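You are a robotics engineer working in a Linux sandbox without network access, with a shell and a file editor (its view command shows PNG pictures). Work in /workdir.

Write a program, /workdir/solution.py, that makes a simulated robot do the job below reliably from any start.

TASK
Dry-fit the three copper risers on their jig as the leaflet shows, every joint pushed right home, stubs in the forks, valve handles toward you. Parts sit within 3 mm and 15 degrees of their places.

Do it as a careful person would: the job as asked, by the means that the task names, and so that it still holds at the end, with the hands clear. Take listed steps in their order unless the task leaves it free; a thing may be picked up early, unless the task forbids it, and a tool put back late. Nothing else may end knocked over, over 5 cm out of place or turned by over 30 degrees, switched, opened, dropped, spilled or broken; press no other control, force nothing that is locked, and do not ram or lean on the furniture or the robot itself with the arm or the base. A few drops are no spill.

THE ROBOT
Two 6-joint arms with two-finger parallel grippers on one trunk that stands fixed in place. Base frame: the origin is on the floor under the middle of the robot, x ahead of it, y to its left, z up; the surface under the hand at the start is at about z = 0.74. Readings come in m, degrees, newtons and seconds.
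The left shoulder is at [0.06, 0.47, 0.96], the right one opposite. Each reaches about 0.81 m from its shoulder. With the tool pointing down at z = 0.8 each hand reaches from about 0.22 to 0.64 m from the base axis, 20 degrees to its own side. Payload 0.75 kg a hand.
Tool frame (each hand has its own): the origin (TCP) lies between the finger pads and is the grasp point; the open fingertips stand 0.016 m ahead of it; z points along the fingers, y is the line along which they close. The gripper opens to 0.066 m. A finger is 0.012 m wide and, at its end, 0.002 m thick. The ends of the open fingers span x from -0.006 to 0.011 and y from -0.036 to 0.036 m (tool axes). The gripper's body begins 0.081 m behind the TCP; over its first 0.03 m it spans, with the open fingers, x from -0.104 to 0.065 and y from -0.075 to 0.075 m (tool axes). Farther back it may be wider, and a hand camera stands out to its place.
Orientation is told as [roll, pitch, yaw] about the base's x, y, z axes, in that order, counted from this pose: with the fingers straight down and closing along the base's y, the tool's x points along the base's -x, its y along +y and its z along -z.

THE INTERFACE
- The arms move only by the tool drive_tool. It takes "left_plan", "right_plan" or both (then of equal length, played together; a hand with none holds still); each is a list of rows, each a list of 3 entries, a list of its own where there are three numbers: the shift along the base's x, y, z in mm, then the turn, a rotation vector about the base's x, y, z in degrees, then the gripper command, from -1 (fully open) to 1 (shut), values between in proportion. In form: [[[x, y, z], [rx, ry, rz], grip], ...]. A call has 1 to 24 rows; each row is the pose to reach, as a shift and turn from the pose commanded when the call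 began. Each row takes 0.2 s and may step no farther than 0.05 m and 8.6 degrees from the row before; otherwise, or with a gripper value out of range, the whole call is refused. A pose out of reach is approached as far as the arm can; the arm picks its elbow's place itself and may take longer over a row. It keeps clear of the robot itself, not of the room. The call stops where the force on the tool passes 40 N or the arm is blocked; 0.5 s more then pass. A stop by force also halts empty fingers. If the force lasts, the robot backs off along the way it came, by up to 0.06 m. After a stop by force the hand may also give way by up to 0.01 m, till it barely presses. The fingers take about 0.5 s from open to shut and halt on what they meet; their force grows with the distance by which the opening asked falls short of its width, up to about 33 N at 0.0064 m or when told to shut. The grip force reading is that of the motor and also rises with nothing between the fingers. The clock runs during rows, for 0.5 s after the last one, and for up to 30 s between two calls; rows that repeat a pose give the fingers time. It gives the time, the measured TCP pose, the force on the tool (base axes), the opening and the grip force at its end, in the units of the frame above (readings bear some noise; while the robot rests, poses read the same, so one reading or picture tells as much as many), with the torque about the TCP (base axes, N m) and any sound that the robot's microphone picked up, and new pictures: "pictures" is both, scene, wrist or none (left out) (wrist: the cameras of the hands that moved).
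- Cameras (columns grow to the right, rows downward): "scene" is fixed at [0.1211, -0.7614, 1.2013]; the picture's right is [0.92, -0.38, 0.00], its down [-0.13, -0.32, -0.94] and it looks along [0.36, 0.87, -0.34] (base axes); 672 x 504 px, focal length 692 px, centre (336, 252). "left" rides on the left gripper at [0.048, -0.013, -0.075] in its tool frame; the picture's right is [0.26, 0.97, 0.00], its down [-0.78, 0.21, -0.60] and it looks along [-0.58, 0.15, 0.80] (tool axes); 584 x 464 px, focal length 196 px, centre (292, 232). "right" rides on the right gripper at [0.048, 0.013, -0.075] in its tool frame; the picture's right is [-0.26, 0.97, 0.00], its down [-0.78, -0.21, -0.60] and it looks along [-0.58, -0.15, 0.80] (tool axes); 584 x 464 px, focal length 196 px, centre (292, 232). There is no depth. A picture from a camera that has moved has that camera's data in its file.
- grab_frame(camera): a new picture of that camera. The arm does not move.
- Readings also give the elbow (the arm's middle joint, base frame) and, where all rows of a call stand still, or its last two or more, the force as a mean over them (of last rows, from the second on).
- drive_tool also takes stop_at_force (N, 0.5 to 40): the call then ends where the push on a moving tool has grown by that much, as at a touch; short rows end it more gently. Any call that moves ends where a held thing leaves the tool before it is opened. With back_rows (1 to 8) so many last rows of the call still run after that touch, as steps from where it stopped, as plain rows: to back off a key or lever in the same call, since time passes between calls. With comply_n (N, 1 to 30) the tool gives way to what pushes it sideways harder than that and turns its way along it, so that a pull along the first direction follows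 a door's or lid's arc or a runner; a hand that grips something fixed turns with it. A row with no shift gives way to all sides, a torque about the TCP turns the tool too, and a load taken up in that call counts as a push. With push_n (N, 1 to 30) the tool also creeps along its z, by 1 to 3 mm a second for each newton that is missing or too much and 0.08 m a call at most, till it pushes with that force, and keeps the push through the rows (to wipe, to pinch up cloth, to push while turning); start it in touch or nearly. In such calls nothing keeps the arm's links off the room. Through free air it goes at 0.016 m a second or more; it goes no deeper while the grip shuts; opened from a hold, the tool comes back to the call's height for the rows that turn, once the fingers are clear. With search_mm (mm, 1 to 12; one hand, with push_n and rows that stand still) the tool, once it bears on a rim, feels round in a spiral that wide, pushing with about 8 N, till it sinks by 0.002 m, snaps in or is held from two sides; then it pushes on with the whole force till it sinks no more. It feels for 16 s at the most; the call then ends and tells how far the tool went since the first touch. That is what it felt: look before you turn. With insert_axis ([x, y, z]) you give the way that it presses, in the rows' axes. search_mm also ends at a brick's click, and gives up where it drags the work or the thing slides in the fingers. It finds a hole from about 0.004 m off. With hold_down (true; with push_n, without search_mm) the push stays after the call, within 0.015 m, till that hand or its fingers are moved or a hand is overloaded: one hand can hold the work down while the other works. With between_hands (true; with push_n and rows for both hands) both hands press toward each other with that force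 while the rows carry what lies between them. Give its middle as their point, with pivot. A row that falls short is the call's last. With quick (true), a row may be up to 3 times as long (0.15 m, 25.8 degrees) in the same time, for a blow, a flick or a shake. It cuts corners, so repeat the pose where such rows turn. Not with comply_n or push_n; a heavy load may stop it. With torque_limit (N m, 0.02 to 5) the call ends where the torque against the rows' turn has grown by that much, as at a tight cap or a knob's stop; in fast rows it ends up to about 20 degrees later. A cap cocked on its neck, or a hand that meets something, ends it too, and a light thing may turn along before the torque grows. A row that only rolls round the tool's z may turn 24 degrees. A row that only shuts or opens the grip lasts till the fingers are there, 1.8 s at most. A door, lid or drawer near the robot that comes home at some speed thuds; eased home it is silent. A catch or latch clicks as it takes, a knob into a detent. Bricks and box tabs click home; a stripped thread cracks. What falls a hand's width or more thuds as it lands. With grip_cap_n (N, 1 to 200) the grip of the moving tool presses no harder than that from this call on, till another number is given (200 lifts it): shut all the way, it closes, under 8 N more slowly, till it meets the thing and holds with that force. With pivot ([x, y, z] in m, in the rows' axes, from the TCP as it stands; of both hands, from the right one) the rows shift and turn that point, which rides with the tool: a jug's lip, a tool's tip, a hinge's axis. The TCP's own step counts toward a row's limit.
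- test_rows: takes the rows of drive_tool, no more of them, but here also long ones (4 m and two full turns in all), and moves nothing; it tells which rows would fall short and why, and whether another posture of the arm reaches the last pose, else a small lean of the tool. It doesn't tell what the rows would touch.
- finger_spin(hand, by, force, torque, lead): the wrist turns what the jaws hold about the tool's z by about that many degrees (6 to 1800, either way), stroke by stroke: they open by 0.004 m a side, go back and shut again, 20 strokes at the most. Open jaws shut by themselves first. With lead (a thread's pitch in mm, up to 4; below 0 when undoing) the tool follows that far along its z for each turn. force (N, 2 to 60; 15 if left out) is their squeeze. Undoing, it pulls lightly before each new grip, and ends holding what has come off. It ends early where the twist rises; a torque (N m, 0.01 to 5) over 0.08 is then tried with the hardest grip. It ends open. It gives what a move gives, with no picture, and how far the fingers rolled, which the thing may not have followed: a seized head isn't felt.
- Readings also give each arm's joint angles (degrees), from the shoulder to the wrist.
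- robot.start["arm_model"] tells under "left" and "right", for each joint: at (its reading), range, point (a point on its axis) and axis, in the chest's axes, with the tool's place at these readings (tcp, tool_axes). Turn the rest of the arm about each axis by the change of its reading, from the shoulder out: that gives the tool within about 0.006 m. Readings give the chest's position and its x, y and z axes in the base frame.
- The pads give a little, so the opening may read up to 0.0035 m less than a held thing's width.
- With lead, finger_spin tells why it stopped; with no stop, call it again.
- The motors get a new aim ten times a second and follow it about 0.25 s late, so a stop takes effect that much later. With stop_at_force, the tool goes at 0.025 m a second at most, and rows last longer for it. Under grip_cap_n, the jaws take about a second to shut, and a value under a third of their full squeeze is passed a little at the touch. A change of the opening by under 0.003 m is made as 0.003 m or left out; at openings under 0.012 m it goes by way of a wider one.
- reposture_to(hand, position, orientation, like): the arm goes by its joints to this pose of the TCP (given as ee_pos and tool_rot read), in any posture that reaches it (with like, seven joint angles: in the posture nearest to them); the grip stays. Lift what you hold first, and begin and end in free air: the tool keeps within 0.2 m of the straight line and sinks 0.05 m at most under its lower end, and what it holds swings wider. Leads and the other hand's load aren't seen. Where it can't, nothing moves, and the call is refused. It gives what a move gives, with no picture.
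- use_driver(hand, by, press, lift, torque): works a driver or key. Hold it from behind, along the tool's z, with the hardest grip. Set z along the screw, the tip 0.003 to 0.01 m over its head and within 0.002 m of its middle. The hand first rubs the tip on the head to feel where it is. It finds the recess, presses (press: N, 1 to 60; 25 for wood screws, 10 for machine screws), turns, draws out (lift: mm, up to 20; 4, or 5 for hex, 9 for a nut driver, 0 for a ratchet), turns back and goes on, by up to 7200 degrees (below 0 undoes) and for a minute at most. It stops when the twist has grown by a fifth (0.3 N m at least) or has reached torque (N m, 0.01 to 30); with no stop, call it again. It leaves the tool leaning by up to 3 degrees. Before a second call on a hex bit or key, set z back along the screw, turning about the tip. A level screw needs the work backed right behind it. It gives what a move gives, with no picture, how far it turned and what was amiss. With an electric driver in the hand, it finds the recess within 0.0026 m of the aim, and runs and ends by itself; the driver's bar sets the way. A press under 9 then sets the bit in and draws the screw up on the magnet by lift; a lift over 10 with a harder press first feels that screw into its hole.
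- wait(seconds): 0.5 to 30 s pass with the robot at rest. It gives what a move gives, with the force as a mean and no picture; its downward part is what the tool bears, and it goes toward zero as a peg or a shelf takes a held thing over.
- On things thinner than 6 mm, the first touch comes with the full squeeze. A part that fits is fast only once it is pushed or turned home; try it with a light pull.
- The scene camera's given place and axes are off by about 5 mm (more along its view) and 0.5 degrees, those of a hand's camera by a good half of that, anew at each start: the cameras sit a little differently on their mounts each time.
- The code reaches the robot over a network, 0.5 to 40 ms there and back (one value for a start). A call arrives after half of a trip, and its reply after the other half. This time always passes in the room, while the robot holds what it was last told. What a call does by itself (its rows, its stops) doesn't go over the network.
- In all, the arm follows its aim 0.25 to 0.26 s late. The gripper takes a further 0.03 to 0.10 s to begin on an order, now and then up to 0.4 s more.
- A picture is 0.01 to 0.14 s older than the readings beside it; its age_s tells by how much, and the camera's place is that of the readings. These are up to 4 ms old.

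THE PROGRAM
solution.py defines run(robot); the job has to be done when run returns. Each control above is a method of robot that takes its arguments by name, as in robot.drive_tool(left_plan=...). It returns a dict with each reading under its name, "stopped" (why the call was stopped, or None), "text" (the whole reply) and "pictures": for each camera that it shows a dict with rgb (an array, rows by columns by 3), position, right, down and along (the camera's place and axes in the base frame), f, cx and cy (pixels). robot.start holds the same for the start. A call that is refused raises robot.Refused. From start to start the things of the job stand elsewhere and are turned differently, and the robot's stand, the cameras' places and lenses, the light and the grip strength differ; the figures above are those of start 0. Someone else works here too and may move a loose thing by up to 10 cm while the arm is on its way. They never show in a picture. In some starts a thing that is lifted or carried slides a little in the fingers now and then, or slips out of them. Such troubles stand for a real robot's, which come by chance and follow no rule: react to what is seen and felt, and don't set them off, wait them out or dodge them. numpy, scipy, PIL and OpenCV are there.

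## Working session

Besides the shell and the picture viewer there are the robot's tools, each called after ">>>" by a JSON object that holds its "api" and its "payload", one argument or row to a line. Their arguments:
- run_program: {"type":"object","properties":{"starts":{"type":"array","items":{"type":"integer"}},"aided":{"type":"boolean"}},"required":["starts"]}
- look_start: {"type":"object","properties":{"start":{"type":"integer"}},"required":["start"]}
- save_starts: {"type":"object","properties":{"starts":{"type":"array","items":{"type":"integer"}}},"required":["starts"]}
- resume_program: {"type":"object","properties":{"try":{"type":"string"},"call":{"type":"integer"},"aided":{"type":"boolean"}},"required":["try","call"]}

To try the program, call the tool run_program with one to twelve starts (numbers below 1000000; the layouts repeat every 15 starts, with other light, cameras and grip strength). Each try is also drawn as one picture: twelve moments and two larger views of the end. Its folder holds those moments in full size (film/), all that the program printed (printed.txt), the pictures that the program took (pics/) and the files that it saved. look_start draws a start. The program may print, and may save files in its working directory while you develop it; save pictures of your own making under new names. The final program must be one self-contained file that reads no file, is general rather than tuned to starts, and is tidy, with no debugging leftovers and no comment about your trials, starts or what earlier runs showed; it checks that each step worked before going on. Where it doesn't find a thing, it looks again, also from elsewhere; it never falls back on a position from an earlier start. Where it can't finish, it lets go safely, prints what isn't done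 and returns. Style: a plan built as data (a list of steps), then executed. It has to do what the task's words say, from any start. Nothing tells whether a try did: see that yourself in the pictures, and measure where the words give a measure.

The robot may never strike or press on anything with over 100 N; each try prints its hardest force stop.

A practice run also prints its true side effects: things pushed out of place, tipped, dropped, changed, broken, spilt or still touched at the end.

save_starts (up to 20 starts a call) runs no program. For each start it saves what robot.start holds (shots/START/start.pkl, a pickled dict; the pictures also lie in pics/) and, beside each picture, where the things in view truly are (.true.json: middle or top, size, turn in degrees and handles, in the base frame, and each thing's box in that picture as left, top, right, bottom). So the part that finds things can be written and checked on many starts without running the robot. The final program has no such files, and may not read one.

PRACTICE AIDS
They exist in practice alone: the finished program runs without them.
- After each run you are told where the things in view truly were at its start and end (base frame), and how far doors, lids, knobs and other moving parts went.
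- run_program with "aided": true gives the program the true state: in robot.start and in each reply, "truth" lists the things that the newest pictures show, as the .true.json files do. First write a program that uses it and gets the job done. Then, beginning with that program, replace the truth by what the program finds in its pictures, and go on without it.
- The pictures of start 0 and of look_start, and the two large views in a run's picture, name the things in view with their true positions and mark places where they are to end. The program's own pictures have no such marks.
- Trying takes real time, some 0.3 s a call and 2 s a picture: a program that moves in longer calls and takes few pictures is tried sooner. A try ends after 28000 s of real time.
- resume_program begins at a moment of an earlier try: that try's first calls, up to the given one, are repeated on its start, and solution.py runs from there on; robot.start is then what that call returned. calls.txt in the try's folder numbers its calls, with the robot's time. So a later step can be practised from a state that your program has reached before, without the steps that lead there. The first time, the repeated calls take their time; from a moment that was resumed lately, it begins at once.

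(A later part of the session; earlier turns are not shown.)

```bash
cd /workdir && cat src/h_work.py
```

```text
# ---------------------------------------------------------------- handling parts

class Handler(Planner):
    """Takes loose parts and sets them down."""

    def sights(self, arm, part):
        """Correct a resting part's place by a look from close by. Tells whether it is there."""
        view = self.look(arm)
        share = fit([view], opaque(self.things()), {part: on_bench(part, 3)}, shaky=(0.01, 0.01))[part]
        _, redness, warmth = view.tones[view.covered([part]) * view.unscreened > 0].T
        return share > 0.35 and np.mean((redness < -0.15) & (warmth > -0.25)) < 0.25

    def approach(self, arm, visit):
        """Bring the open hand to where it starts in on a part."""
        self.park(self.other(arm))
        self.set_jaws(arm, visit.opening)
        self.errand = arm, visit.tool
        self.go(arm, arm.solve(visit.tool @ shift(-BACK_OFF * Z)))

    def bring(self, arm, visit):
        """Bring the held part to where its way in begins."""
        self.errand = arm, visit.tool
        self.go(arm, arm.solve(shift(visit.way[-1]) @ visit.pose @ inv(arm.grip)))

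    def grip(self, arm, part, grasp, tool):
        """Shut the jaws on a part and check its width."""
        self.slide(arm, tool)
        self.settle(arm, tool, np.zeros(3), tool[:3, 2], 1.2 * MM, 1.5 * MM)
        self.set_jaws(arm, 0)
        if not -4.5 * MM < arm.width - part.shape.grasps.width[grasp] < 2.5 * MM:
            self.let_go(arm, part.shape.grasps.width[grasp])
            raise Lost(part)
        arm.held, arm.grasp, arm.grip, arm.bias = part, grasp, inv(part.shape.grasps.tool[grasp]), np.eye(4)

    def let_go(self, arm, width=0):
        self.ease(arm)
        arm.held = None
        self.set_jaws(arm, min(max(arm.width + 2 * MM, width) + GAPE, OPEN))
        self.slide(arm, arm.pose() @ shift(-BACK_OFF * Z))

    def take(self, part, move):
        arm, visit = move.arm, move.visits[0]
        part.T = visit.pose
        self.approach(arm, visit)
        if not self.sights(arm, part):
            if part not in self.confirmed:
                raise Lost(part)
            part.T = visit.pose
        self.grip(arm, part, move.grasp, part.T @ inv(visit.pose) @ visit.tool)
        self.slide(arm, shift(visit.way[-1]) @ arm.pose())

    def in_grip(self, arm, doubt):
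        """The spread of a held part."""
        tool = arm.pose()
        return spread(tool[:3, :3], np.multiply((2, 1, 2), doubt), np.multiply((2, 3, 2), doubt), tool[:3, 3] - arm.held.T[:3, 3])

    def set_down(self, arm, visit):
        """Lower the held part till it bears lightly on the bench, and leave it there."""
        part, tool = arm.held, visit.pose @ inv(arm.grip)
        self.bring(arm, visit)
        self.slide(arm, shift(5 * MM * Z) @ tool)
        self.push(arm, shift(-min(lowest((inv(self.bench) @ tool)[None], 0)[0], 2.5 * MM) * Z) @ tool, Z, 1.5)
        rest = shift((part.middle - apply(visit.pose, part.shape.middle)) * (1, 1, 0)) @ visit.pose
        self.let_go(arm)
        part.T = rest

    def stow(self, arm):
        """Set the held part down anywhere, as it is held."""
        merit = np.where(np.arange(len(arm.held.shape.grasps)) == arm.grasp, 0, np.inf)
        moves = [move for stage in self.stages(arm.held) if (move := choose_grasp([arm], [stage], merit))]
        if not moves:
            raise Trouble(f"there is no place to set the {arm.held.name} down")
        self.set_down(arm, min(moves, key=lambda move: move.cost).visits[0])

    def unblocked(self, part, move):
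        """The part and its move, or those of a part that has to be moved out of the way first."""
        chosen, visits = [part], list(move.visits)
        while blockers := [thing for visit in move.visits for thing in visit.blockers if thing not in chosen]:
            clearing = self.staging(blockers[0], self.last_use(blockers[0]), shunned=visits)
            if not clearing:
                break
            part, move = blockers[0], clearing
            chosen, visits = chosen + [part], visits + move.visits
        return part, move

    def carry(self, part, move):
        self.take(part, move)
        self.set_down(move.arm, move.visits[1])

    def fetch(self, step):
        """Get a part for a step into a hand, held as the joint needs it. Gives the hand's move."""
        for _ in range(8):
            wanted, move, direct = self.next_move(step)
            part, move = self.unblocked(wanted, move)
            if direct and part is wanted:
                self.take(part, move)
                return move
            self.carry(part, move)
        raise Trouble(f"the {step.part} does not come to hand")

    def make_room(self):
        """Move the parts that the risers would shut in to where they stay in reach."""
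        for wanted in [part for part in self.loose if self.crowds_jig(part)]:
            while self.crowds_jig(wanted) and self.shut_in(wanted) and (move := self.staging(wanted, self.last_use(wanted))):
                self.carry(*self.unblocked(wanted, move))


# ---------------------------------------------------------------- making joints

GAP, FORK, ROUNDS = 4 * MM, 48 * MM, 45
ROCKING = ((0, 0), (2.5, 1), (-2.5, -1), (0, 2), (2.5, -2), (-2.5, 2), (0, -2), (2.5, 1), (-2.5, -1))
LEAN, DROOP, ASTRAY = 1.0, 1.0, 2.6 * MM
STIR = (0.5, 0.7, 0.7, 0.7, 0.5)
SPIRAL = (*np.linspace(0.5, 2.2, 13), 1.6, 0.8)


def apart(T, seat):
    """How far a part's end is out from its seat, and how far aside."""
    x, y, z = (inv(seat) @ T)[:3, 3]
    return z, np.hypot(x, y)


def progress(part, seat):
    out, aside = apart(part.T, seat)
    return "entered" if out < depth(part.name) - 2.5 * MM and aside < 3.5 * MM else "outside"


def across(T):
    """The level direction across a level part: a turn about it lifts the part's outer end."""
    return unit(np.cross(T[:3, 2], Z))


def shows_bore(view, T):
    """Whether a picture shows a stub's dark bore where a cap at T has its face."""
    face, side = (view.pixels(apply(T, ring(radius * MM, z * MM))) for radius, z in ((2, 14), (6, 4)))
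    return (unit(view.eye - T[:3, 3]) @ T[:3, 2] > 0.25 and sample(view.unscreened, face).all()
            and sample(view.rgb, face).mean() < 0.22 * sample(view.rgb, side).mean())


class Fitter(Handler):
    """Joins a held part to its riser under the other hand's camera."""

    def side_view(self, arm, place, heights, eyes, things, screens, nearest, slant=0.15):
        """Bring a camera to where it sees a part at some heights from the side, across the lines of sight from other eyes."""
        probes = apply(place, np.vstack([ring(9 * MM, z) for z in heights]))
        sights = unit(np.reshape(eyes, (-1, 3)) - probes.mean(0))
        self.go(arm, *viewpoints(arm, probes, things, screens, lambda way: 4 * (way @ place[:3, 2] - slant) ** 2
                                 + 4 * ((way @ sights.T) ** 2).sum(1), (nearest, 0.3)))

    def watch(self, arm, step, visit, spent=()):
        """Post the other hand's camera at a joint, clear of all that the holding hand is to do there."""
        part, seat = arm.held, visit.pose
        tool = seat @ inv(arm.grip)
        stops = [arm.things(arm.solve(T)) for T in (shift(visit.way[1]) @ tool, tool, tool @ shift(-BACK_OFF * Z))]
        self.side_view(self.other(arm), seat, (6 * MM, 24 * MM), [apply(tool, EYE), *spent],
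                       self.things() + sum(stops, arm.things()) + [Thing(part.name, part.shape, seat)],
                       opaque(self.things(part, self.mounted[step.below])) + stops[0], 0.09)

    def on_riser(self, key, doubt):
        """Put a mounted part at its place, to be fitted from there. Gives its spread, with `doubt` along x, y and z."""
        part = self.mounted[key]
        part.T = self.places[key]
        if part.name == "flange":
            return spread(np.eye(3), 0.3, 0.2)
        spin = 0.1 if part.shape.spins_freely(part.T) else 4
        return spread(np.eye(3), doubt, (2, 3, spin), part.middle - part.T[:3, 3])

    def measure(self, arm, step, pose, doubt):
        """Fit the held part and the one that takes it in both cameras. Gives the seat, as the holding arm counts it."""
        part, base = arm.held, self.mounted[step.below]
        views = [self.look(arm), self.look(self.other(arm))]
        loose = {base: self.on_riser(step.below, (3.5 if is_level(pose) else 1.5, 1.5, 1)), part: self.in_grip(arm, doubt)}
        believed = views[0].T
        views[0].T = twisted(believed, 0.6 * twist_between(believed, inv(arm.bias) @ believed))
        part.T = views[0].T @ inv(believed) @ part.T
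        shares = fit(views, opaque(self.things()), loose, [thing for thing in self.landmarks if thing is not base])
        arm.bias = believed @ inv(views[0].T)
        part.T = arm.bias @ part.T
        arm.grip = inv(arm.pose()) @ part.T
        if min(shares.values()) < 0.3:
            return None
        mouth, axis = apply(base.T @ outlet(step.base, step.part), depth(step.part) * Z), pose[:3, 2]
        if step.part == "long tube":
            fork = apply(self.places[step.riser, "flange"], -FORK * X)
            axis = unit(unit((fork - mouth) * (1, 1, 0)) + 2 * DEG * Z)
        elif step.part == "cap":
            axis = base.T[:3, 2]
        return arm.bias @ frame(swing(pose[:3, 2], axis) @ pose[:3, :3], mouth - depth(step.part) * axis)

    def hover(self, arm, seat, out, lift=0):
        """Hold the part so far out from its seat."""
        T = shift(lift * Z) @ seat @ shift(out * Z) @ inv(arm.grip)
        if norm(twist_between(arm.pose(), T) / np.repeat((10 * MM, 4 * DEG), 3)) > 1:
            self.slide(arm, T, 6 * MM)
        self.settle(arm, T, arm.grip[:3, 3], seat[:3, 2], 1.2 * MM, 2 * MM)

    def advance(self, arm, seat, out, force, radii=()):
        """Push the held part on till it is so far out from its seat. Tells how far out it is."""
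        self.push(arm, seat @ shift(out * Z) @ inv(arm.grip), seat[:3, 2], force, radii)
        return apart(arm.held.T, seat)[0]

    def peck(self, arm, seat, place, firm):
        """Try the part in the mouth; on a firm mouth, feel round for it. Tells whether it seems to have gone in."""
        mouth = depth(arm.held.name)
        plunge = max(6 * MM - apart(place, seat)[0], 3.5 * MM) if is_level(seat) else (2 if firm else 4.5) * MM
        self.hover(arm, seat, mouth + GAP)
        out = self.advance(arm, seat, mouth - min(plunge, 6 * MM), 0.5)
        if firm and out > mouth - 2.5 * MM:
            out = self.advance(arm, seat, mouth - 2 * MM, 2.5, SPIRAL)
        return out < mouth - 2.5 * MM

    def press_down(self, arm, seat, place):
        """Push an entered part, and all under it, to the bottom of their sockets."""
        seat = seat @ shift(min(apart(place, seat)[0] + MM, 0) * Z)
        if self.advance(arm, seat, MM, 2, STIR) < 6 * MM:
            self.advance(arm, seat, -0.5 * MM, 5, STIR)
        self.lay(arm, place)

    def press_in(self, arm, place):
        """Rock an entered stub or cap in by short steps till the riser, leaning back, yields no more; then right the riser."""
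        side, pitch = across(place), 0.5 if arm.held.name == "cap" else 3
        out, drift, stalls = apart(arm.held.T, place)[0], 0, 0
        for yaw, nod in ROCKING:
            line = twisted(place, np.r_[-drift * side, (yaw * Z + (pitch + nod) * side) * DEG])
            self.advance(arm, line, out - 3.5 * MM, 2.5, STIR)
            before, out = out, apart(arm.held.T, place)[0]
            drift = np.clip(drift + 0.5 * (arm.held.T - place)[:3, 3] @ side, -3 * MM, 3 * MM)
            stalls = (stalls + 1) * (before - out < 0.8 * MM)
            if out < -6 * MM or stalls > 2 * (out > -3.5 * MM):
                break
        self.lay(arm, place, max(out + 4 * MM, 0))

    def lay(self, arm, place, out=0):
        """Hold an entered part at ease, in line with its place, and so right the riser. A level one stays so far out."""
        if is_level(place):
            fork = place[:3, 3] - place[:3, 2] * (place[:3, 2] @ (place - arm.bias @ self.jig.T)[:3, 3] - FORK)
            rest = frame(from_rotvec(-DROOP * DEG * across(place)), fork) @ shift(-fork) @ place @ shift((out - LEAN * MM) * Z)
        else:
            rest = place @ shift(apart(arm.held.T, place)[0] * Z)
        for _ in range(3):
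            self.slide(arm, rest @ inv(arm.grip), 3 * MM, free=False)
            if norm((arm.held.T - rest)[:3, 3]) < MM:
                return

    def join(self, arm, step, visit, doubt):
        """Measure and act by turns till the held part is pressed home. When that drags on, watch from elsewhere.

        Tells how the part was last seen: home, entered or outside.
        """
        mouth, level, state = depth(step.part), is_level(visit.pose), progress(arm.held, visit.pose)
        rest, skew, spent, stale, presses, watches = None, np.zeros(3), [], np.inf, 0, 0
        for left in reversed(range(ROUNDS)):
            with self.while_holding(arm):
                if stale > 6 and watches < 6:
                    watches, doubt = watches + 1, max(doubt, 1.5)
                    self.watch(arm, step, visit, spent)
                    spent, stale = spent[-1:] + [self.other(arm).camera()[:3, 3]], 0
                seat = self.measure(arm, step, visit.pose, doubt)
                if seat is None:
                    doubt, stale = 3, stale + 4
                    continue
                (out, aside), place, doubt, stale = apart(arm.held.T, seat), arm.bias @ visit.pose, 1, stale + 1
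                state = progress(arm.held, seat)
                if state == "entered" and presses and out < 1.5 * MM:
                    if level or apart(arm.held.T, place)[1] > MM:
                        self.lay(arm, place)
                    return "home"
                if not left or state == "entered" and presses > 5:
                    break
                if state == "entered" and (presses != 2 or step.part != "long tube"):
                    presses, stale = presses + 1, stale - (not presses)
                    if level:
                        self.press_in(arm, place)
                    else:
                        self.press_down(arm, seat if rest is None else rest, place)
                elif out < mouth + MM:
                    miss = np.cross(np.cross(seat[:3, 2], (arm.held.T - seat)[:3, 3]), seat[:3, 2]) * (1, 1, 0)
                    skew = np.clip(skew - 0.5 * miss * (aside < 2 * MM), -MM, MM)
                    self.hover(arm, seat if rest is None else rest, mouth + GAP)
                elif aside > 2.5 * MM or out > mouth + 2.5 * GAP:
                    if step.part == "long tube" and aside > 10 * MM:
                        self.hover(arm, seat, mouth + GAP, 17 * MM)
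                    self.hover(arm, seat, mouth + GAP)
                else:
                    rest, presses = seat, 0
                    any(self.peck(arm, shift(skew) @ seat, place, step.base == "flange") for _ in range(1 if level else 3))
        return state

    @contextmanager
    def while_holding(self, arm):
        """Go on after a trouble, so long as the hand still holds its part."""
        try:
            yield
        except Trouble as trouble:
            if not arm.holds():
                raise
            print(f"Trouble: {trouble}.")

    def withdraw(self, arm, visit):
        """Draw the held part out of its joint, and out of the fork."""
        if apart(arm.held.T, visit.pose)[1] < 15 * MM:
            for offset in visit.way[1:]:
                self.slide(arm, shift(offset) @ visit.pose @ inv(arm.grip), 6 * MM, free=False)

    def fault(self, step, views):
        """Fit a mounted part and the one that takes it. Tells whether it is gone, or amiss, or else None."""
        part, base, place = self.mounted[step.key], self.mounted[step.below], self.places[step.key]
        loose = {base: self.on_riser(step.below, (1.5, 1.5, 1)), part: self.on_riser(step.key, 1.5 + np.abs(place[:3, 2]))}
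        share = 1
        for _ in range(3):
            if share < 0.5:
                part.T = base.T @ outlet(step.base, step.part)
            share = fit(views, opaque(self.things()), loose, [thing for thing in self.landmarks if thing is not base])[part]
        if step.part == "cap" and any(shows_bore(view, part.T) for view in views):
            return "gone"
        if share < (0.35 if step.part == "cap" else 0.42):
            part.T = place
            return "amiss"
        turned = 0 if part.shape.round else abs(twist_between(place, part.T)[5])
        astray = norm(part.middle - apply(place, part.shape.middle))
        if (apart(part.T, base.T @ outlet(step.base, step.part))[0] > 2.2 * MM or astray > ASTRAY
                or turned > (8 if "valve" in part.name else 4) * DEG):
            return "amiss"
        return None

    def look_over(self, step):
        """New pictures of a mounted part's joint, one from each hand."""
        part, views = self.mounted[step.key], []
        for arm in self.arms:
            self.park(self.other(arm))
            self.side_view(arm, self.places[step.key], (6 * MM, 24 * MM, 2 * part.shape.middle[2]), [view.eye for view in views],
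                           self.things(), opaque(self.things(part, self.mounted[step.below])), 0.12,
                           0.6 if step.part == "cap" and not views else 0.15)
            views.append(self.look(arm))
        return views

    def fasten(self, arm, step, visit, doubt=1.5):
        """Join the held part and let go of it. Tells whether it is seen to sit right.

        When joining fails, a part that may be in its joint is left there. Another is drawn back.
        """
        part, state = arm.held, None
        with suppress(Trouble):
            state = self.join(arm, step, visit, doubt)
            if state == "outside":
                self.withdraw(arm, visit)
                state = "withdrawn"
        if state == "withdrawn":
            raise Unjoined(f"the {step} does not go in")
        self.loose.remove(part)
        self.mounted[step.key] = part
        self.let_go(arm)
        return state == "home" and not self.fault(step, [self.look(arm), self.look(self.other(arm))])


# ---------------------------------------------------------------- the whole job

TRIES = {"survey": 3, "make_room": 4, "mount": 8, "review": 8, "refit": 2}


class Job(Fitter):
    """Works through the agenda. A task may give further tasks, which are done before the rest."""

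    def mount(self, step):
        if step.key in self.mounted:
            return [("review", step)]
        move = self.fetch(step)
        self.bring(move.arm, move.visits[1])
        return [] if self.fasten(move.arm, step, move.visits[1]) else [("review", step)]

    def remount(self, step):
        self.mounted.pop(step.key, None)
        return review_below(step) + [("mount", step), ("review", step)]

    def review(self, step):
        """Look at a mounted part anew. A fault counts when two pairs of pictures show it."""
        faults = []
        while step.key in self.mounted and len(set(faults)) == len(faults):
            faults.append(self.fault(step, self.look_over(step)))
            if not faults[-1]:
                return []
        return [("refit", step)] if faults[-1:] == ["amiss"] else self.remount(step)

    def refit(self, step):
        """Take hold of a mounted part again and seat it."""
        if step.key not in self.mounted:
            return self.remount(step)
        part = self.mounted[step.key]
        move = choose_grasp(self.arms, [self.target(part, step)], part.shape.joining)
        if not move:
            raise Trouble(f"no hand can get at the {step}")
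        arm, visit = move.arm, move.visits[0]
        self.approach(arm, visit)
        try:
            self.grip(arm, part, move.grasp, part.T @ inv(self.places[step.key]) @ visit.tool)
        except Lost:
            return self.remount(step)
        self.loose.append(self.mounted.pop(step.key))
        self.fasten(arm, step, visit, 3)
        return [("review", step)]

    def recover(self, trouble):
        """Note a snag, empty the hands, and look for the parts whose places are no longer known."""
        if isinstance(trouble, (NoWay, Unjoined)) and self.errand:
            self.snags.append(self.errand)
        lost = [trouble.part] if isinstance(trouble, Lost) and trouble.part in self.loose else []
        for arm in self.arms:
            if arm.held and not arm.holds():
                lost.append(arm.held)
                arm.held = None
        self.loose = [part for part in self.loose if part not in lost]
        for arm in self.arms:
            if arm.held:
                self.stow(arm)
        if lost or isinstance(trouble, Missing):
            self.search(near=lost[0].middle if lost else None)
            self.confirmed = [part for part in self.loose for old in lost if norm(part.middle - old.middle) < 8 * MM]

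    def work(self, agenda):
        """Do the tasks in turn, recovering and trying again when one goes wrong. Gives those that are not done."""
        agenda, tried, skipped, trouble = list(agenda), Counter(), [], None
        while agenda:
            task = action, *steps = agenda[0]
            tried[task] += 1
            if tried[task] > TRIES[action]:
                if action in ("survey", "mount"):
                    break
                del agenda[0]
                skipped += [task] if steps else []
                continue
            try:
                if trouble:
                    self.recover(trouble)
                self.errand = None
                agenda[:1], trouble = getattr(self, action)(*steps) or [], None
            except Trouble as new:
                print(f"Trouble: {new}.")
                agenda[:0], trouble = review_below(*steps) if isinstance(new, Unjoined) else [], new
        return skipped + agenda

    def leave(self):
        """Set down what is held, and bring both hands clear of the work."""
        for _ in range(4):
            try:
                self.recover(None)
                return self.park(*self.arms)
            except Trouble as trouble:
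                print(f"Trouble: {trouble}.")


def run(robot):
    job = Job(robot)
    undone = job.work(AGENDA)
    job.leave()
    for task in undone:
        print("Not done:", *task)
    if not undone:
        print("All three risers are fitted and checked.")
```

```bash
cd /workdir && cat src/a_base.py src/c_arms.py
```

```text
"""Dry-fits the three copper risers on their jig.

Both hands first photograph the bench. The pictures calibrate the arms and give the places of the jig, the
leaflet and the parts. Then the steps in PLAN are done in turn: one hand brings a part to its joint, the other
hand's camera measures part and joint, and the part is eased in, pushed home and checked in new pictures.

Lengths are in metres and angles in radians, except in the tables of shapes (mm) and where a name says degrees.
"""
import itertools
from collections import Counter, namedtuple
from contextlib import contextmanager, suppress
from functools import cache, cached_property

import cv2
import numpy as np
from scipy.linalg import block_diag
from scipy.ndimage import uniform_filter1d
from scipy.sparse.csgraph import dijkstra
from scipy.spatial import ConvexHull
from scipy.spatial.transform import Rotation

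MM, DEG = 1e-3, np.pi / 180
X, Y, Z = np.eye(3)
RNG = np.random.default_rng(0)


class Trouble(Exception):
    """A step did not work out."""


class Missing(Trouble):
    """The map has no part of a kind that is needed."""


class NoWay(Trouble):
    """An arm finds no clear way to its goal."""


class Unjoined(Trouble):
    """A part has not entered its joint."""


class Lost(Trouble):
    """A part is not where the map has it."""

    def __init__(self, part):
        super().__init__(f"a {part.name} is not where it was")
        self.part = part


# ---------------------------------------------------------------- frames

def norm(v):
    return np.linalg.norm(v, axis=-1)


def unit(v):
    return v / np.maximum(norm(v), 1e-12)[..., None]


def turn(axis, angle):
    """Rotation matrices about a coordinate axis (0, 1 or 2)."""
    c, s = np.cos(angle), np.sin(angle)
    i, j = (axis + 1) % 3, (axis + 2) % 3
    R = np.zeros(np.shape(angle) + (3, 3))
    R[..., axis, axis], R[..., i, i], R[..., j, j], R[..., j, i], R[..., i, j] = 1, c, c, s, -s
    return R


def from_rotvec(w):
    return Rotation.from_rotvec(w).as_matrix()


def to_rotvec(R):
    return Rotation.from_matrix(R).as_rotvec()


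def frame(R=np.eye(3), p=(0, 0, 0)):
    T = np.zeros(np.broadcast_shapes(np.shape(R)[:-2], np.shape(p)[:-1]) + (4, 4))
    T[..., :3, :3], T[..., :3, 3], T[..., 3, 3] = R, p, 1
    return T


def shift(p):
    return frame(p=p)


def inv(T):
    R = np.swapaxes(T[..., :3, :3], -1, -2)
    return frame(R, -(R @ T[..., :3, 3:])[..., 0])


def apply(T, points):
    return np.asarray(points) @ T[:3, :3].T + T[:3, 3]


def placed(T, points):
    """Points carried by frames, one frame to each point."""
    return (T[..., :3, :3] @ np.asarray(points)[..., None])[..., 0] + T[..., :3, 3]


def twisted(T, x):
    """T shifted by x[:3] and turned about its own origin by x[3:]."""
    return frame(from_rotvec(x[3:]) @ T[:3, :3], T[:3, 3] + x[:3])


def twist_between(A, B):
    return np.r_[B[:3, 3] - A[:3, 3], to_rotvec(B[:3, :3] @ A[:3, :3].T)]


def angle_between(a, b):
    return np.arccos(np.clip((unit(a) * unit(b)).sum(-1), -1, 1))


def swing(a, b):
    """The least rotation that takes direction a to direction b."""
    return from_rotvec(unit(np.cross(a, b)) * angle_between(a, b)[..., None])


def grid(*axes):
    return [a.ravel() for a in np.meshgrid(*axes, indexing="ij")]


def leaning(azimuth, tilt, roll):
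    """Tool axes that lean from straight down toward an azimuth. Roll 0 has the camera under the fingers."""
    return turn(2, azimuth) @ turn(1, -tilt) @ np.diag([-1.0, 1, -1]) @ turn(2, roll)


# ---------------------------------------------------------------- arm kinematics

UPPER, FORE, HAND, CRANK = np.hypot(0.3, 0.06), 0.3, 0.1997, np.arctan2(0.06, 0.3)
TOOL_AXES = turn(1, np.pi / 2)
LOWEST = np.radians([-120, -80, 20, -171, 12, -171])
HIGHEST = np.radians([120, 69.5, 165, 171, 120, 171])


def chain(shoulder, q):
    """Tool frame, and a point and the direction of each joint's axis."""
    q = np.moveaxis(q, -1, 0)
    waist = turn(2, q[0])
    elbow = shoulder + (waist @ turn(1, q[1] + CRANK))[..., 2] * UPPER
    fore = waist @ turn(1, q[1] + q[2] - np.pi / 2) @ turn(0, q[3])
    wrist = elbow + fore[..., 0] * FORE
    hand = fore @ turn(1, q[4]) @ turn(0, q[5])
    base = shoulder + 0 * elbow
    points = np.stack([base, base, elbow, wrist, wrist, wrist], -2)
    axes = np.stack([waist[..., 2], waist[..., 1], waist[..., 1], fore[..., 0], fore[..., 1], hand[..., 0]], -2)
    return frame(hand @ TOOL_AXES, wrist + hand[..., 0] * HAND), points, axes


def inverse(shoulder, T):
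    """Joint angles for tool frames, with the wrist bent the positive way; NaN out of reach."""
    w = T[..., :3, 3] - T[..., :3, 2] * HAND - shoulder
    cosine = (norm(w) ** 2 - UPPER ** 2 - FORE ** 2) / (2 * UPPER * FORE)
    bend = np.arccos(np.where(np.abs(cosine) < 1, cosine, np.nan))
    waist = np.arctan2(w[..., 1], w[..., 0])
    lift = np.arctan2(norm(w[..., :2]), w[..., 2]) - np.arctan2(FORE * np.sin(bend), UPPER + FORE * cosine)
    M = turn(1, np.pi / 2 - lift - bend) @ turn(2, -waist) @ T[..., :3, :3] @ TOOL_AXES.T
    return np.stack([waist, lift - CRANK, bend + CRANK, np.arctan2(M[..., 1, 0], -M[..., 2, 0]),
                     np.arccos(M[..., 0, 0].clip(-1, 1)), np.arctan2(M[..., 0, 1], M[..., 0, 2])], -1)


def strain(q):
    """How awkward postures are: 0 well inside the joints' ranges, infinite outside."""
    room = np.nan_to_num(np.minimum(q - LOWEST, HIGHEST - q), nan=-1) / DEG
    cost = (np.clip(1 - room / [20, 15, 30, 15, 15, 15], 0, 1) ** 2).sum(-1)
    return np.where(room.min(-1) > 0, cost, np.inf)


# ---------------------------------------------------------------- driving soft joints

STIFFNESS = np.array([95.0, 265, 300, 67, 120, 30])
FRICTION = np.radians([0.26, 0.09, 0.36, 0.08, 0.06, 0.27])
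GEAR_LOSS = np.array([0, 0.53, 0, 0, 0, 0])
MOMENTS = (4.8, 2.7, 0.57)
NUDGE = np.radians([0, 0, 0, 0, 0, 2.0])
PARK = np.radians([0, -20, 100, 0, 80, 0])


class Arm:
    """One arm. `q` is where its joints truly stand, `aim` what the robot has been told, as it counts them."""

    def __init__(self, name, reading):
        self.name, self.sign = name, 1 if name == "right" else -1
        self.shoulder = np.array([0.06, -0.47 * self.sign, 0.96])
        self.offset, self.mount, self.excess = np.zeros((3, 6))
        self.opening, self.held, self.grip, self.grasp, self.bias = OPEN, None, None, None, np.eye(4)
        self.read(reading)
        self.aim = self.counted - self.sag(self.counted) + 0.4 * GEAR_LOSS * np.abs(self.sag(self.counted))
        picture = reading["pictures"][name]
        axes = Rotation.from_matrix(np.array([picture[key] for key in ("right", "down", "along")]).T).as_matrix()
        self.lens = inv(self.read_pose) @ frame(axes, picture["position"])

    def read(self, reading):
        def get(key):
            return np.array(reading[f"{self.name}_{key}"], float)

        coarse = np.radians(get("joint angles"))[[0, 1, 3, 4, 5, 6]] * [self.sign, 1, 1, self.sign, 1, self.sign]
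        R = Rotation.from_euler("xyz", get("tool_rot"), degrees=True).as_matrix() @ leaning(0, 0, 0)
        self.read_pose = frame(R, get("ee_pos"))
        self.counted = coarse
        J = self.jacobian(coarse) / np.array([0.1 * MM] * 3 + [0.04 * DEG] * 3)[:, None]
        miss = twist_between(self.pose(coarse), self.read_pose) / np.array([0.1 * MM] * 3 + [0.04 * DEG] * 3)
        self.counted = coarse + np.linalg.solve(J.T @ J + np.eye(6) / (0.04 * DEG) ** 2, J.T @ miss)
        self.width = float(get("width"))
        if self.held:
            self.held.T = self.pose() @ self.grip

    @property
    def q(self):
        return self.counted + self.offset

    def holds(self):
        """Whether the jaws still stand as wide as the part they took."""
        return bool(self.held) and abs(self.width + MM - self.held.shape.grasps.width[self.grasp]) < 3.5 * MM

    def pose(self, q=None):
        return chain(self.shoulder, self.q if q is None else q)[0]

    def camera(self, q=None):
        return self.pose(q) @ twisted(self.lens, self.mount)

    def movers(self, q, opening, load=True):
        """The shapes of forearm, gripper and load, with their frames in the postures q."""
        T, points, axes = chain(self.shoulder, q)
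        along, across = axes[..., 3, :], axes[..., 4, :]
        forearm = frame(np.stack([along, across, np.cross(along, across)], -1), points[..., 3, :])
        return hand(T, opening) + [(FOREARM, forearm)] + ([(self.held.shape, T @ self.grip)] if load and self.held else [])

    def things(self, q=None):
        return [Thing(self.name, shape, T) for shape, T in self.movers(self.q if q is None else q, self.width, False)]

    def solve(self, T):
        return inverse(self.shoulder, T)

    def jacobian(self, q, point=(0, 0, 0)):
        T, points, axes = chain(self.shoulder, q)
        return np.vstack([np.cross(axes, apply(T, point) - points).T, axes.T])

    def sag(self, q):
        """How far the arm's weight bends each joint."""
        T, points, axes = chain(self.shoulder, q)
        links = (points[..., 2, :] - points[..., 1, :], points[..., 3, :] - points[..., 2, :], T[..., :3, 2])
        return sum(moment * (axes * np.cross(unit(link), -Z)[..., None, :]).sum(-1) * (np.arange(6) < joints)
                   for link, moment, joints in zip(links, MOMENTS, (2, 3, 6))) / STIFFNESS

    def friction(self, q):
        """How far each joint's aim has to lead it before it moves."""
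        return FRICTION + GEAR_LOSS * np.abs(self.sag(q))

    def line(self, T):
        """Postures along the straight line to the tool frame T."""
        A = self.pose()
        x = twist_between(A, T)
        n = int(max(norm(x[:3]) / (8 * MM), norm(x[3:]) / (4 * DEG))) + 1
        path = self.solve(np.array([twisted(A, x * (i + 1) / n) for i in range(n)]))
        if not np.abs(np.diff(np.vstack([self.q, path]), axis=0)).max() < 45 * DEG:
            raise Trouble(f"the {self.name} arm cannot follow a straight line there")
        return path

    def trim(self, start, T, point, axis, slack):
        """A posture close by that puts a point of the tool as T does. Stiff joints stay put where they can."""
        across = np.eye(3) - np.outer(axis, axis)
        W = block_diag(across / (0.25 * MM) + np.outer(axis, axis) / slack, (across + 0.25 * np.outer(axis, axis)) / DEG)
        options = []
        for moving in itertools.product((False, True), repeat=3):
            q, use = start.copy(), np.array(moving + (True,) * 3)
            for _ in range(3):
                A = self.pose(q)
                miss = W @ np.r_[apply(T, point) - apply(A, point), twist_between(A, T)[3:]]
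                J = (W @ self.jacobian(q, point))[:, use]
                damping = 1 / (8 * DEG) ** 2
                step = np.linalg.solve(J.T @ J + damping * np.eye(use.sum()), J.T @ miss + damping * (start - q)[use])
                q[use] += step
            options.append((((miss - J @ step) ** 2).sum() + np.dot(moving, (1, 1, 2.5)), q))
        return min(options, key=lambda option: option[0])[1]

    def paced(self, path, pace):
        """Postures along a path, one for each row, that ease in and out."""
        knots = np.vstack([self.q, path])
        count = (np.abs(np.diff(knots, axis=0)).max(1) / (2 * DEG)).astype(int) + 1
        fine = np.vstack([knots[:1]] + [np.linspace(a, b, n + 1)[1:] for a, b, n in zip(knots, knots[1:], count)])
        T = self.pose(fine)
        steps = np.max([norm(np.diff(T[:, :3, 3], axis=0)) / pace,
                        norm(to_rotvec(T[1:, :3, :3] @ np.swapaxes(T[:-1, :3, :3], 1, 2))) / min(7 * DEG, pace / 0.15),
                        np.abs(np.diff(fine, axis=0)).max(1) / (10 * DEG)], axis=0)
        s = np.r_[0, np.cumsum(steps + 1e-9)]
        n = int(s[-1] + min(s[-1], 1)) + 1
        speed = np.minimum(np.minimum(np.arange(1, n + 1) / 1.5, np.arange(n, 0, -1) / 2.5), 1)
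        at = np.cumsum(speed) / speed.sum() * s[-1]
        return np.stack([np.interp(at, s, column) for column in fine.T], 1)

    def schedule(self, path, pace, push=None):
        """Aims that make the joints follow a path against their friction, and then exert a push or come to ease."""
        rows, slow = self.paced(path, pace), pace < 20 * MM
        driven = np.abs(rows - self.q).max(0) > 0.02 * DEG
        self.excess *= np.exp(-np.abs(rows - self.q).max() / (30 * DEG))
        lead = self.aim + self.sag(self.counted) - self.counted
        friction, aims = self.friction(rows[-1]), []
        ease = ~driven * np.clip(lead + self.excess, -friction - 0.1 * DEG, friction + 0.1 * DEG) - self.excess
        if push is not None:
            ease = ease + self.jacobian(rows[-1], push[1])[:3].T @ push[0] / STIFFNESS

        def add(q, way, rate, until=np.inf):
            nonlocal lead
            while True:
                gap = ease + friction * way * driven - lead
                lead = lead + gap / max(1, np.abs(gap).max() / rate)
                aims.append(q - self.offset - self.sag(q - self.offset) + lead)
                if np.abs(gap).max() - rate <= until:
                    return

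        way = np.sign(rows[0] - self.q)
        if slow and driven[1:3].any():
            add(self.q, way, 0.5 * DEG, 0.2 * DEG)
        for before, q in zip([self.q, *rows], rows):
            way = np.where(np.abs(q - before) > 1e-5, np.sign(q - before), way)
            add(q, way, 0.8 * DEG)
        if driven[:3].any():
            add(rows[-1], way, 0.5 * DEG, 0)
        if push is None:
            for nudge in (1, -1, 0):
                add(rows[-1], 0, 0.35 * DEG)
                aims[-1] += slow * nudge * NUDGE
        return np.array(aims), driven

    def stir(self, q, point, axis, radii):
        """Changes of aim that circle a point of the tool round an axis, by the joints that move easily."""
        J, ease = self.jacobian(q, point), np.array([0.25, 0, 0, 1, 1, 1])
        A = np.vstack([np.linalg.svd(axis[None])[2][1:] @ J[:3], 0.3 * axis @ J[:3], 0.02 * J[3:]]) * ease
        phase = np.arange(len(radii)) + RNG.uniform(0, 2 * np.pi)
        circle = np.c_[np.cos(phase), np.sin(phase)] * np.array(radii)[:, None] * MM
        changes = ease * (np.linalg.solve(A.T @ A + 0.015 ** 2 * np.eye(6), A.T)[:, :2] @ circle.T).T
        return changes + (ease > 0) * np.clip(3 * np.diff(changes, axis=0, prepend=0), -FRICTION, FRICTION)


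class Body:
    """Both arms, and the calls that move them."""

    def __init__(self, robot):
        self.robot = robot
        self.left, self.right = self.arms = [Arm(name, robot.start) for name in ("left", "right")]

    def other(self, arm):
        return self.left if arm is self.right else self.right

    def play(self, aims):
        """Send rows of aims to the robot."""
        count = max(map(len, aims.values()))
        for first in range(0, count, 24):
            plans, ends = {}, {}
            for arm, rows in aims.items():
                rows = rows[np.minimum(np.arange(first, min(first + 24, count)), len(rows) - 1)]
                ends[arm], twists = rows[-1].copy(), [twist_between(arm.pose(arm.aim), T) for T in arm.pose(rows)]
                plans[arm.name + "_plan"] = [[(x[:3] / MM).tolist(), (x[3:] / DEG).tolist(), 1 - 2 * arm.opening / OPEN]
                                             for x in twists]
            try:
                reply = self.robot.drive_tool(**plans)
            except self.robot.Refused as refusal:
                raise Trouble(f"the robot refuses a move ({refusal})") from None
            for arm in self.arms:
                arm.aim = ends.get(arm, arm.aim)
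                arm.read(reply)
            stop = reply["stopped"] or next((key for key in reply if "out of reach" in key), None)
            if stop:
                for arm in aims:
                    arm.aim = arm.counted - (0 if "measured one" in stop else arm.sag(arm.counted))
                raise Trouble(stop)

    def move(self, paths, pace=30 * MM, free=True):
        """Follow joint paths at `pace` per row. Moves through free air teach how far the joints overshoot their goals."""
        plans = {arm: arm.schedule(path, pace) for arm, path in paths.items()}
        self.play({arm: aims for arm, (aims, _) in plans.items()})
        for arm, path in paths.items() if free else ():
            arm.excess += 0.35 * plans[arm][1] * np.clip(arm.q - np.atleast_2d(path)[-1], -0.6 * DEG, 0.6 * DEG)

    def slide(self, arm, T, pace=12 * MM, free=True):
        self.move({arm: arm.line(T)}, pace, free)

    def settle(self, arm, T, point, axis, within, slack):
        """Trim the arm till a point of the tool is where T puts it, `within` across an axis and `slack` along it."""
        for _ in range(4):
            miss, askew = apply(T, point) - apply(arm.pose(), point), norm(twist_between(arm.pose(), T)[3:])
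            if norm(np.cross(miss, axis)) < within and abs(miss @ axis) < slack and askew < 3 * DEG:
                return
            self.move({arm: arm.trim(arm.q, T, point, axis, slack)}, 4 * MM)

    def push(self, arm, T, axis, force, radii=()):
        """Move the held part against an axis to where the tool frame T puts it, add a force, then stir it."""
        tip = arm.grip[:3, 3]
        end = arm.trim(arm.q, T, tip, axis, 0.5 * MM)
        aims = arm.schedule([end], 2.5 * MM, (-force * axis, tip))[0]
        self.play({arm: np.vstack([aims, aims[-1] + arm.stir(end, tip, axis, (*radii, 0))])})

    def ease(self, arm):
        """Take the load off the joints where they stand."""
        self.play({arm: np.linspace(arm.aim, arm.counted - arm.sag(arm.counted), 4)[1:]})

    def set_jaws(self, arm, opening):
        arm.opening = opening
        self.play({arm: np.tile(arm.aim, (2, 1))})
```

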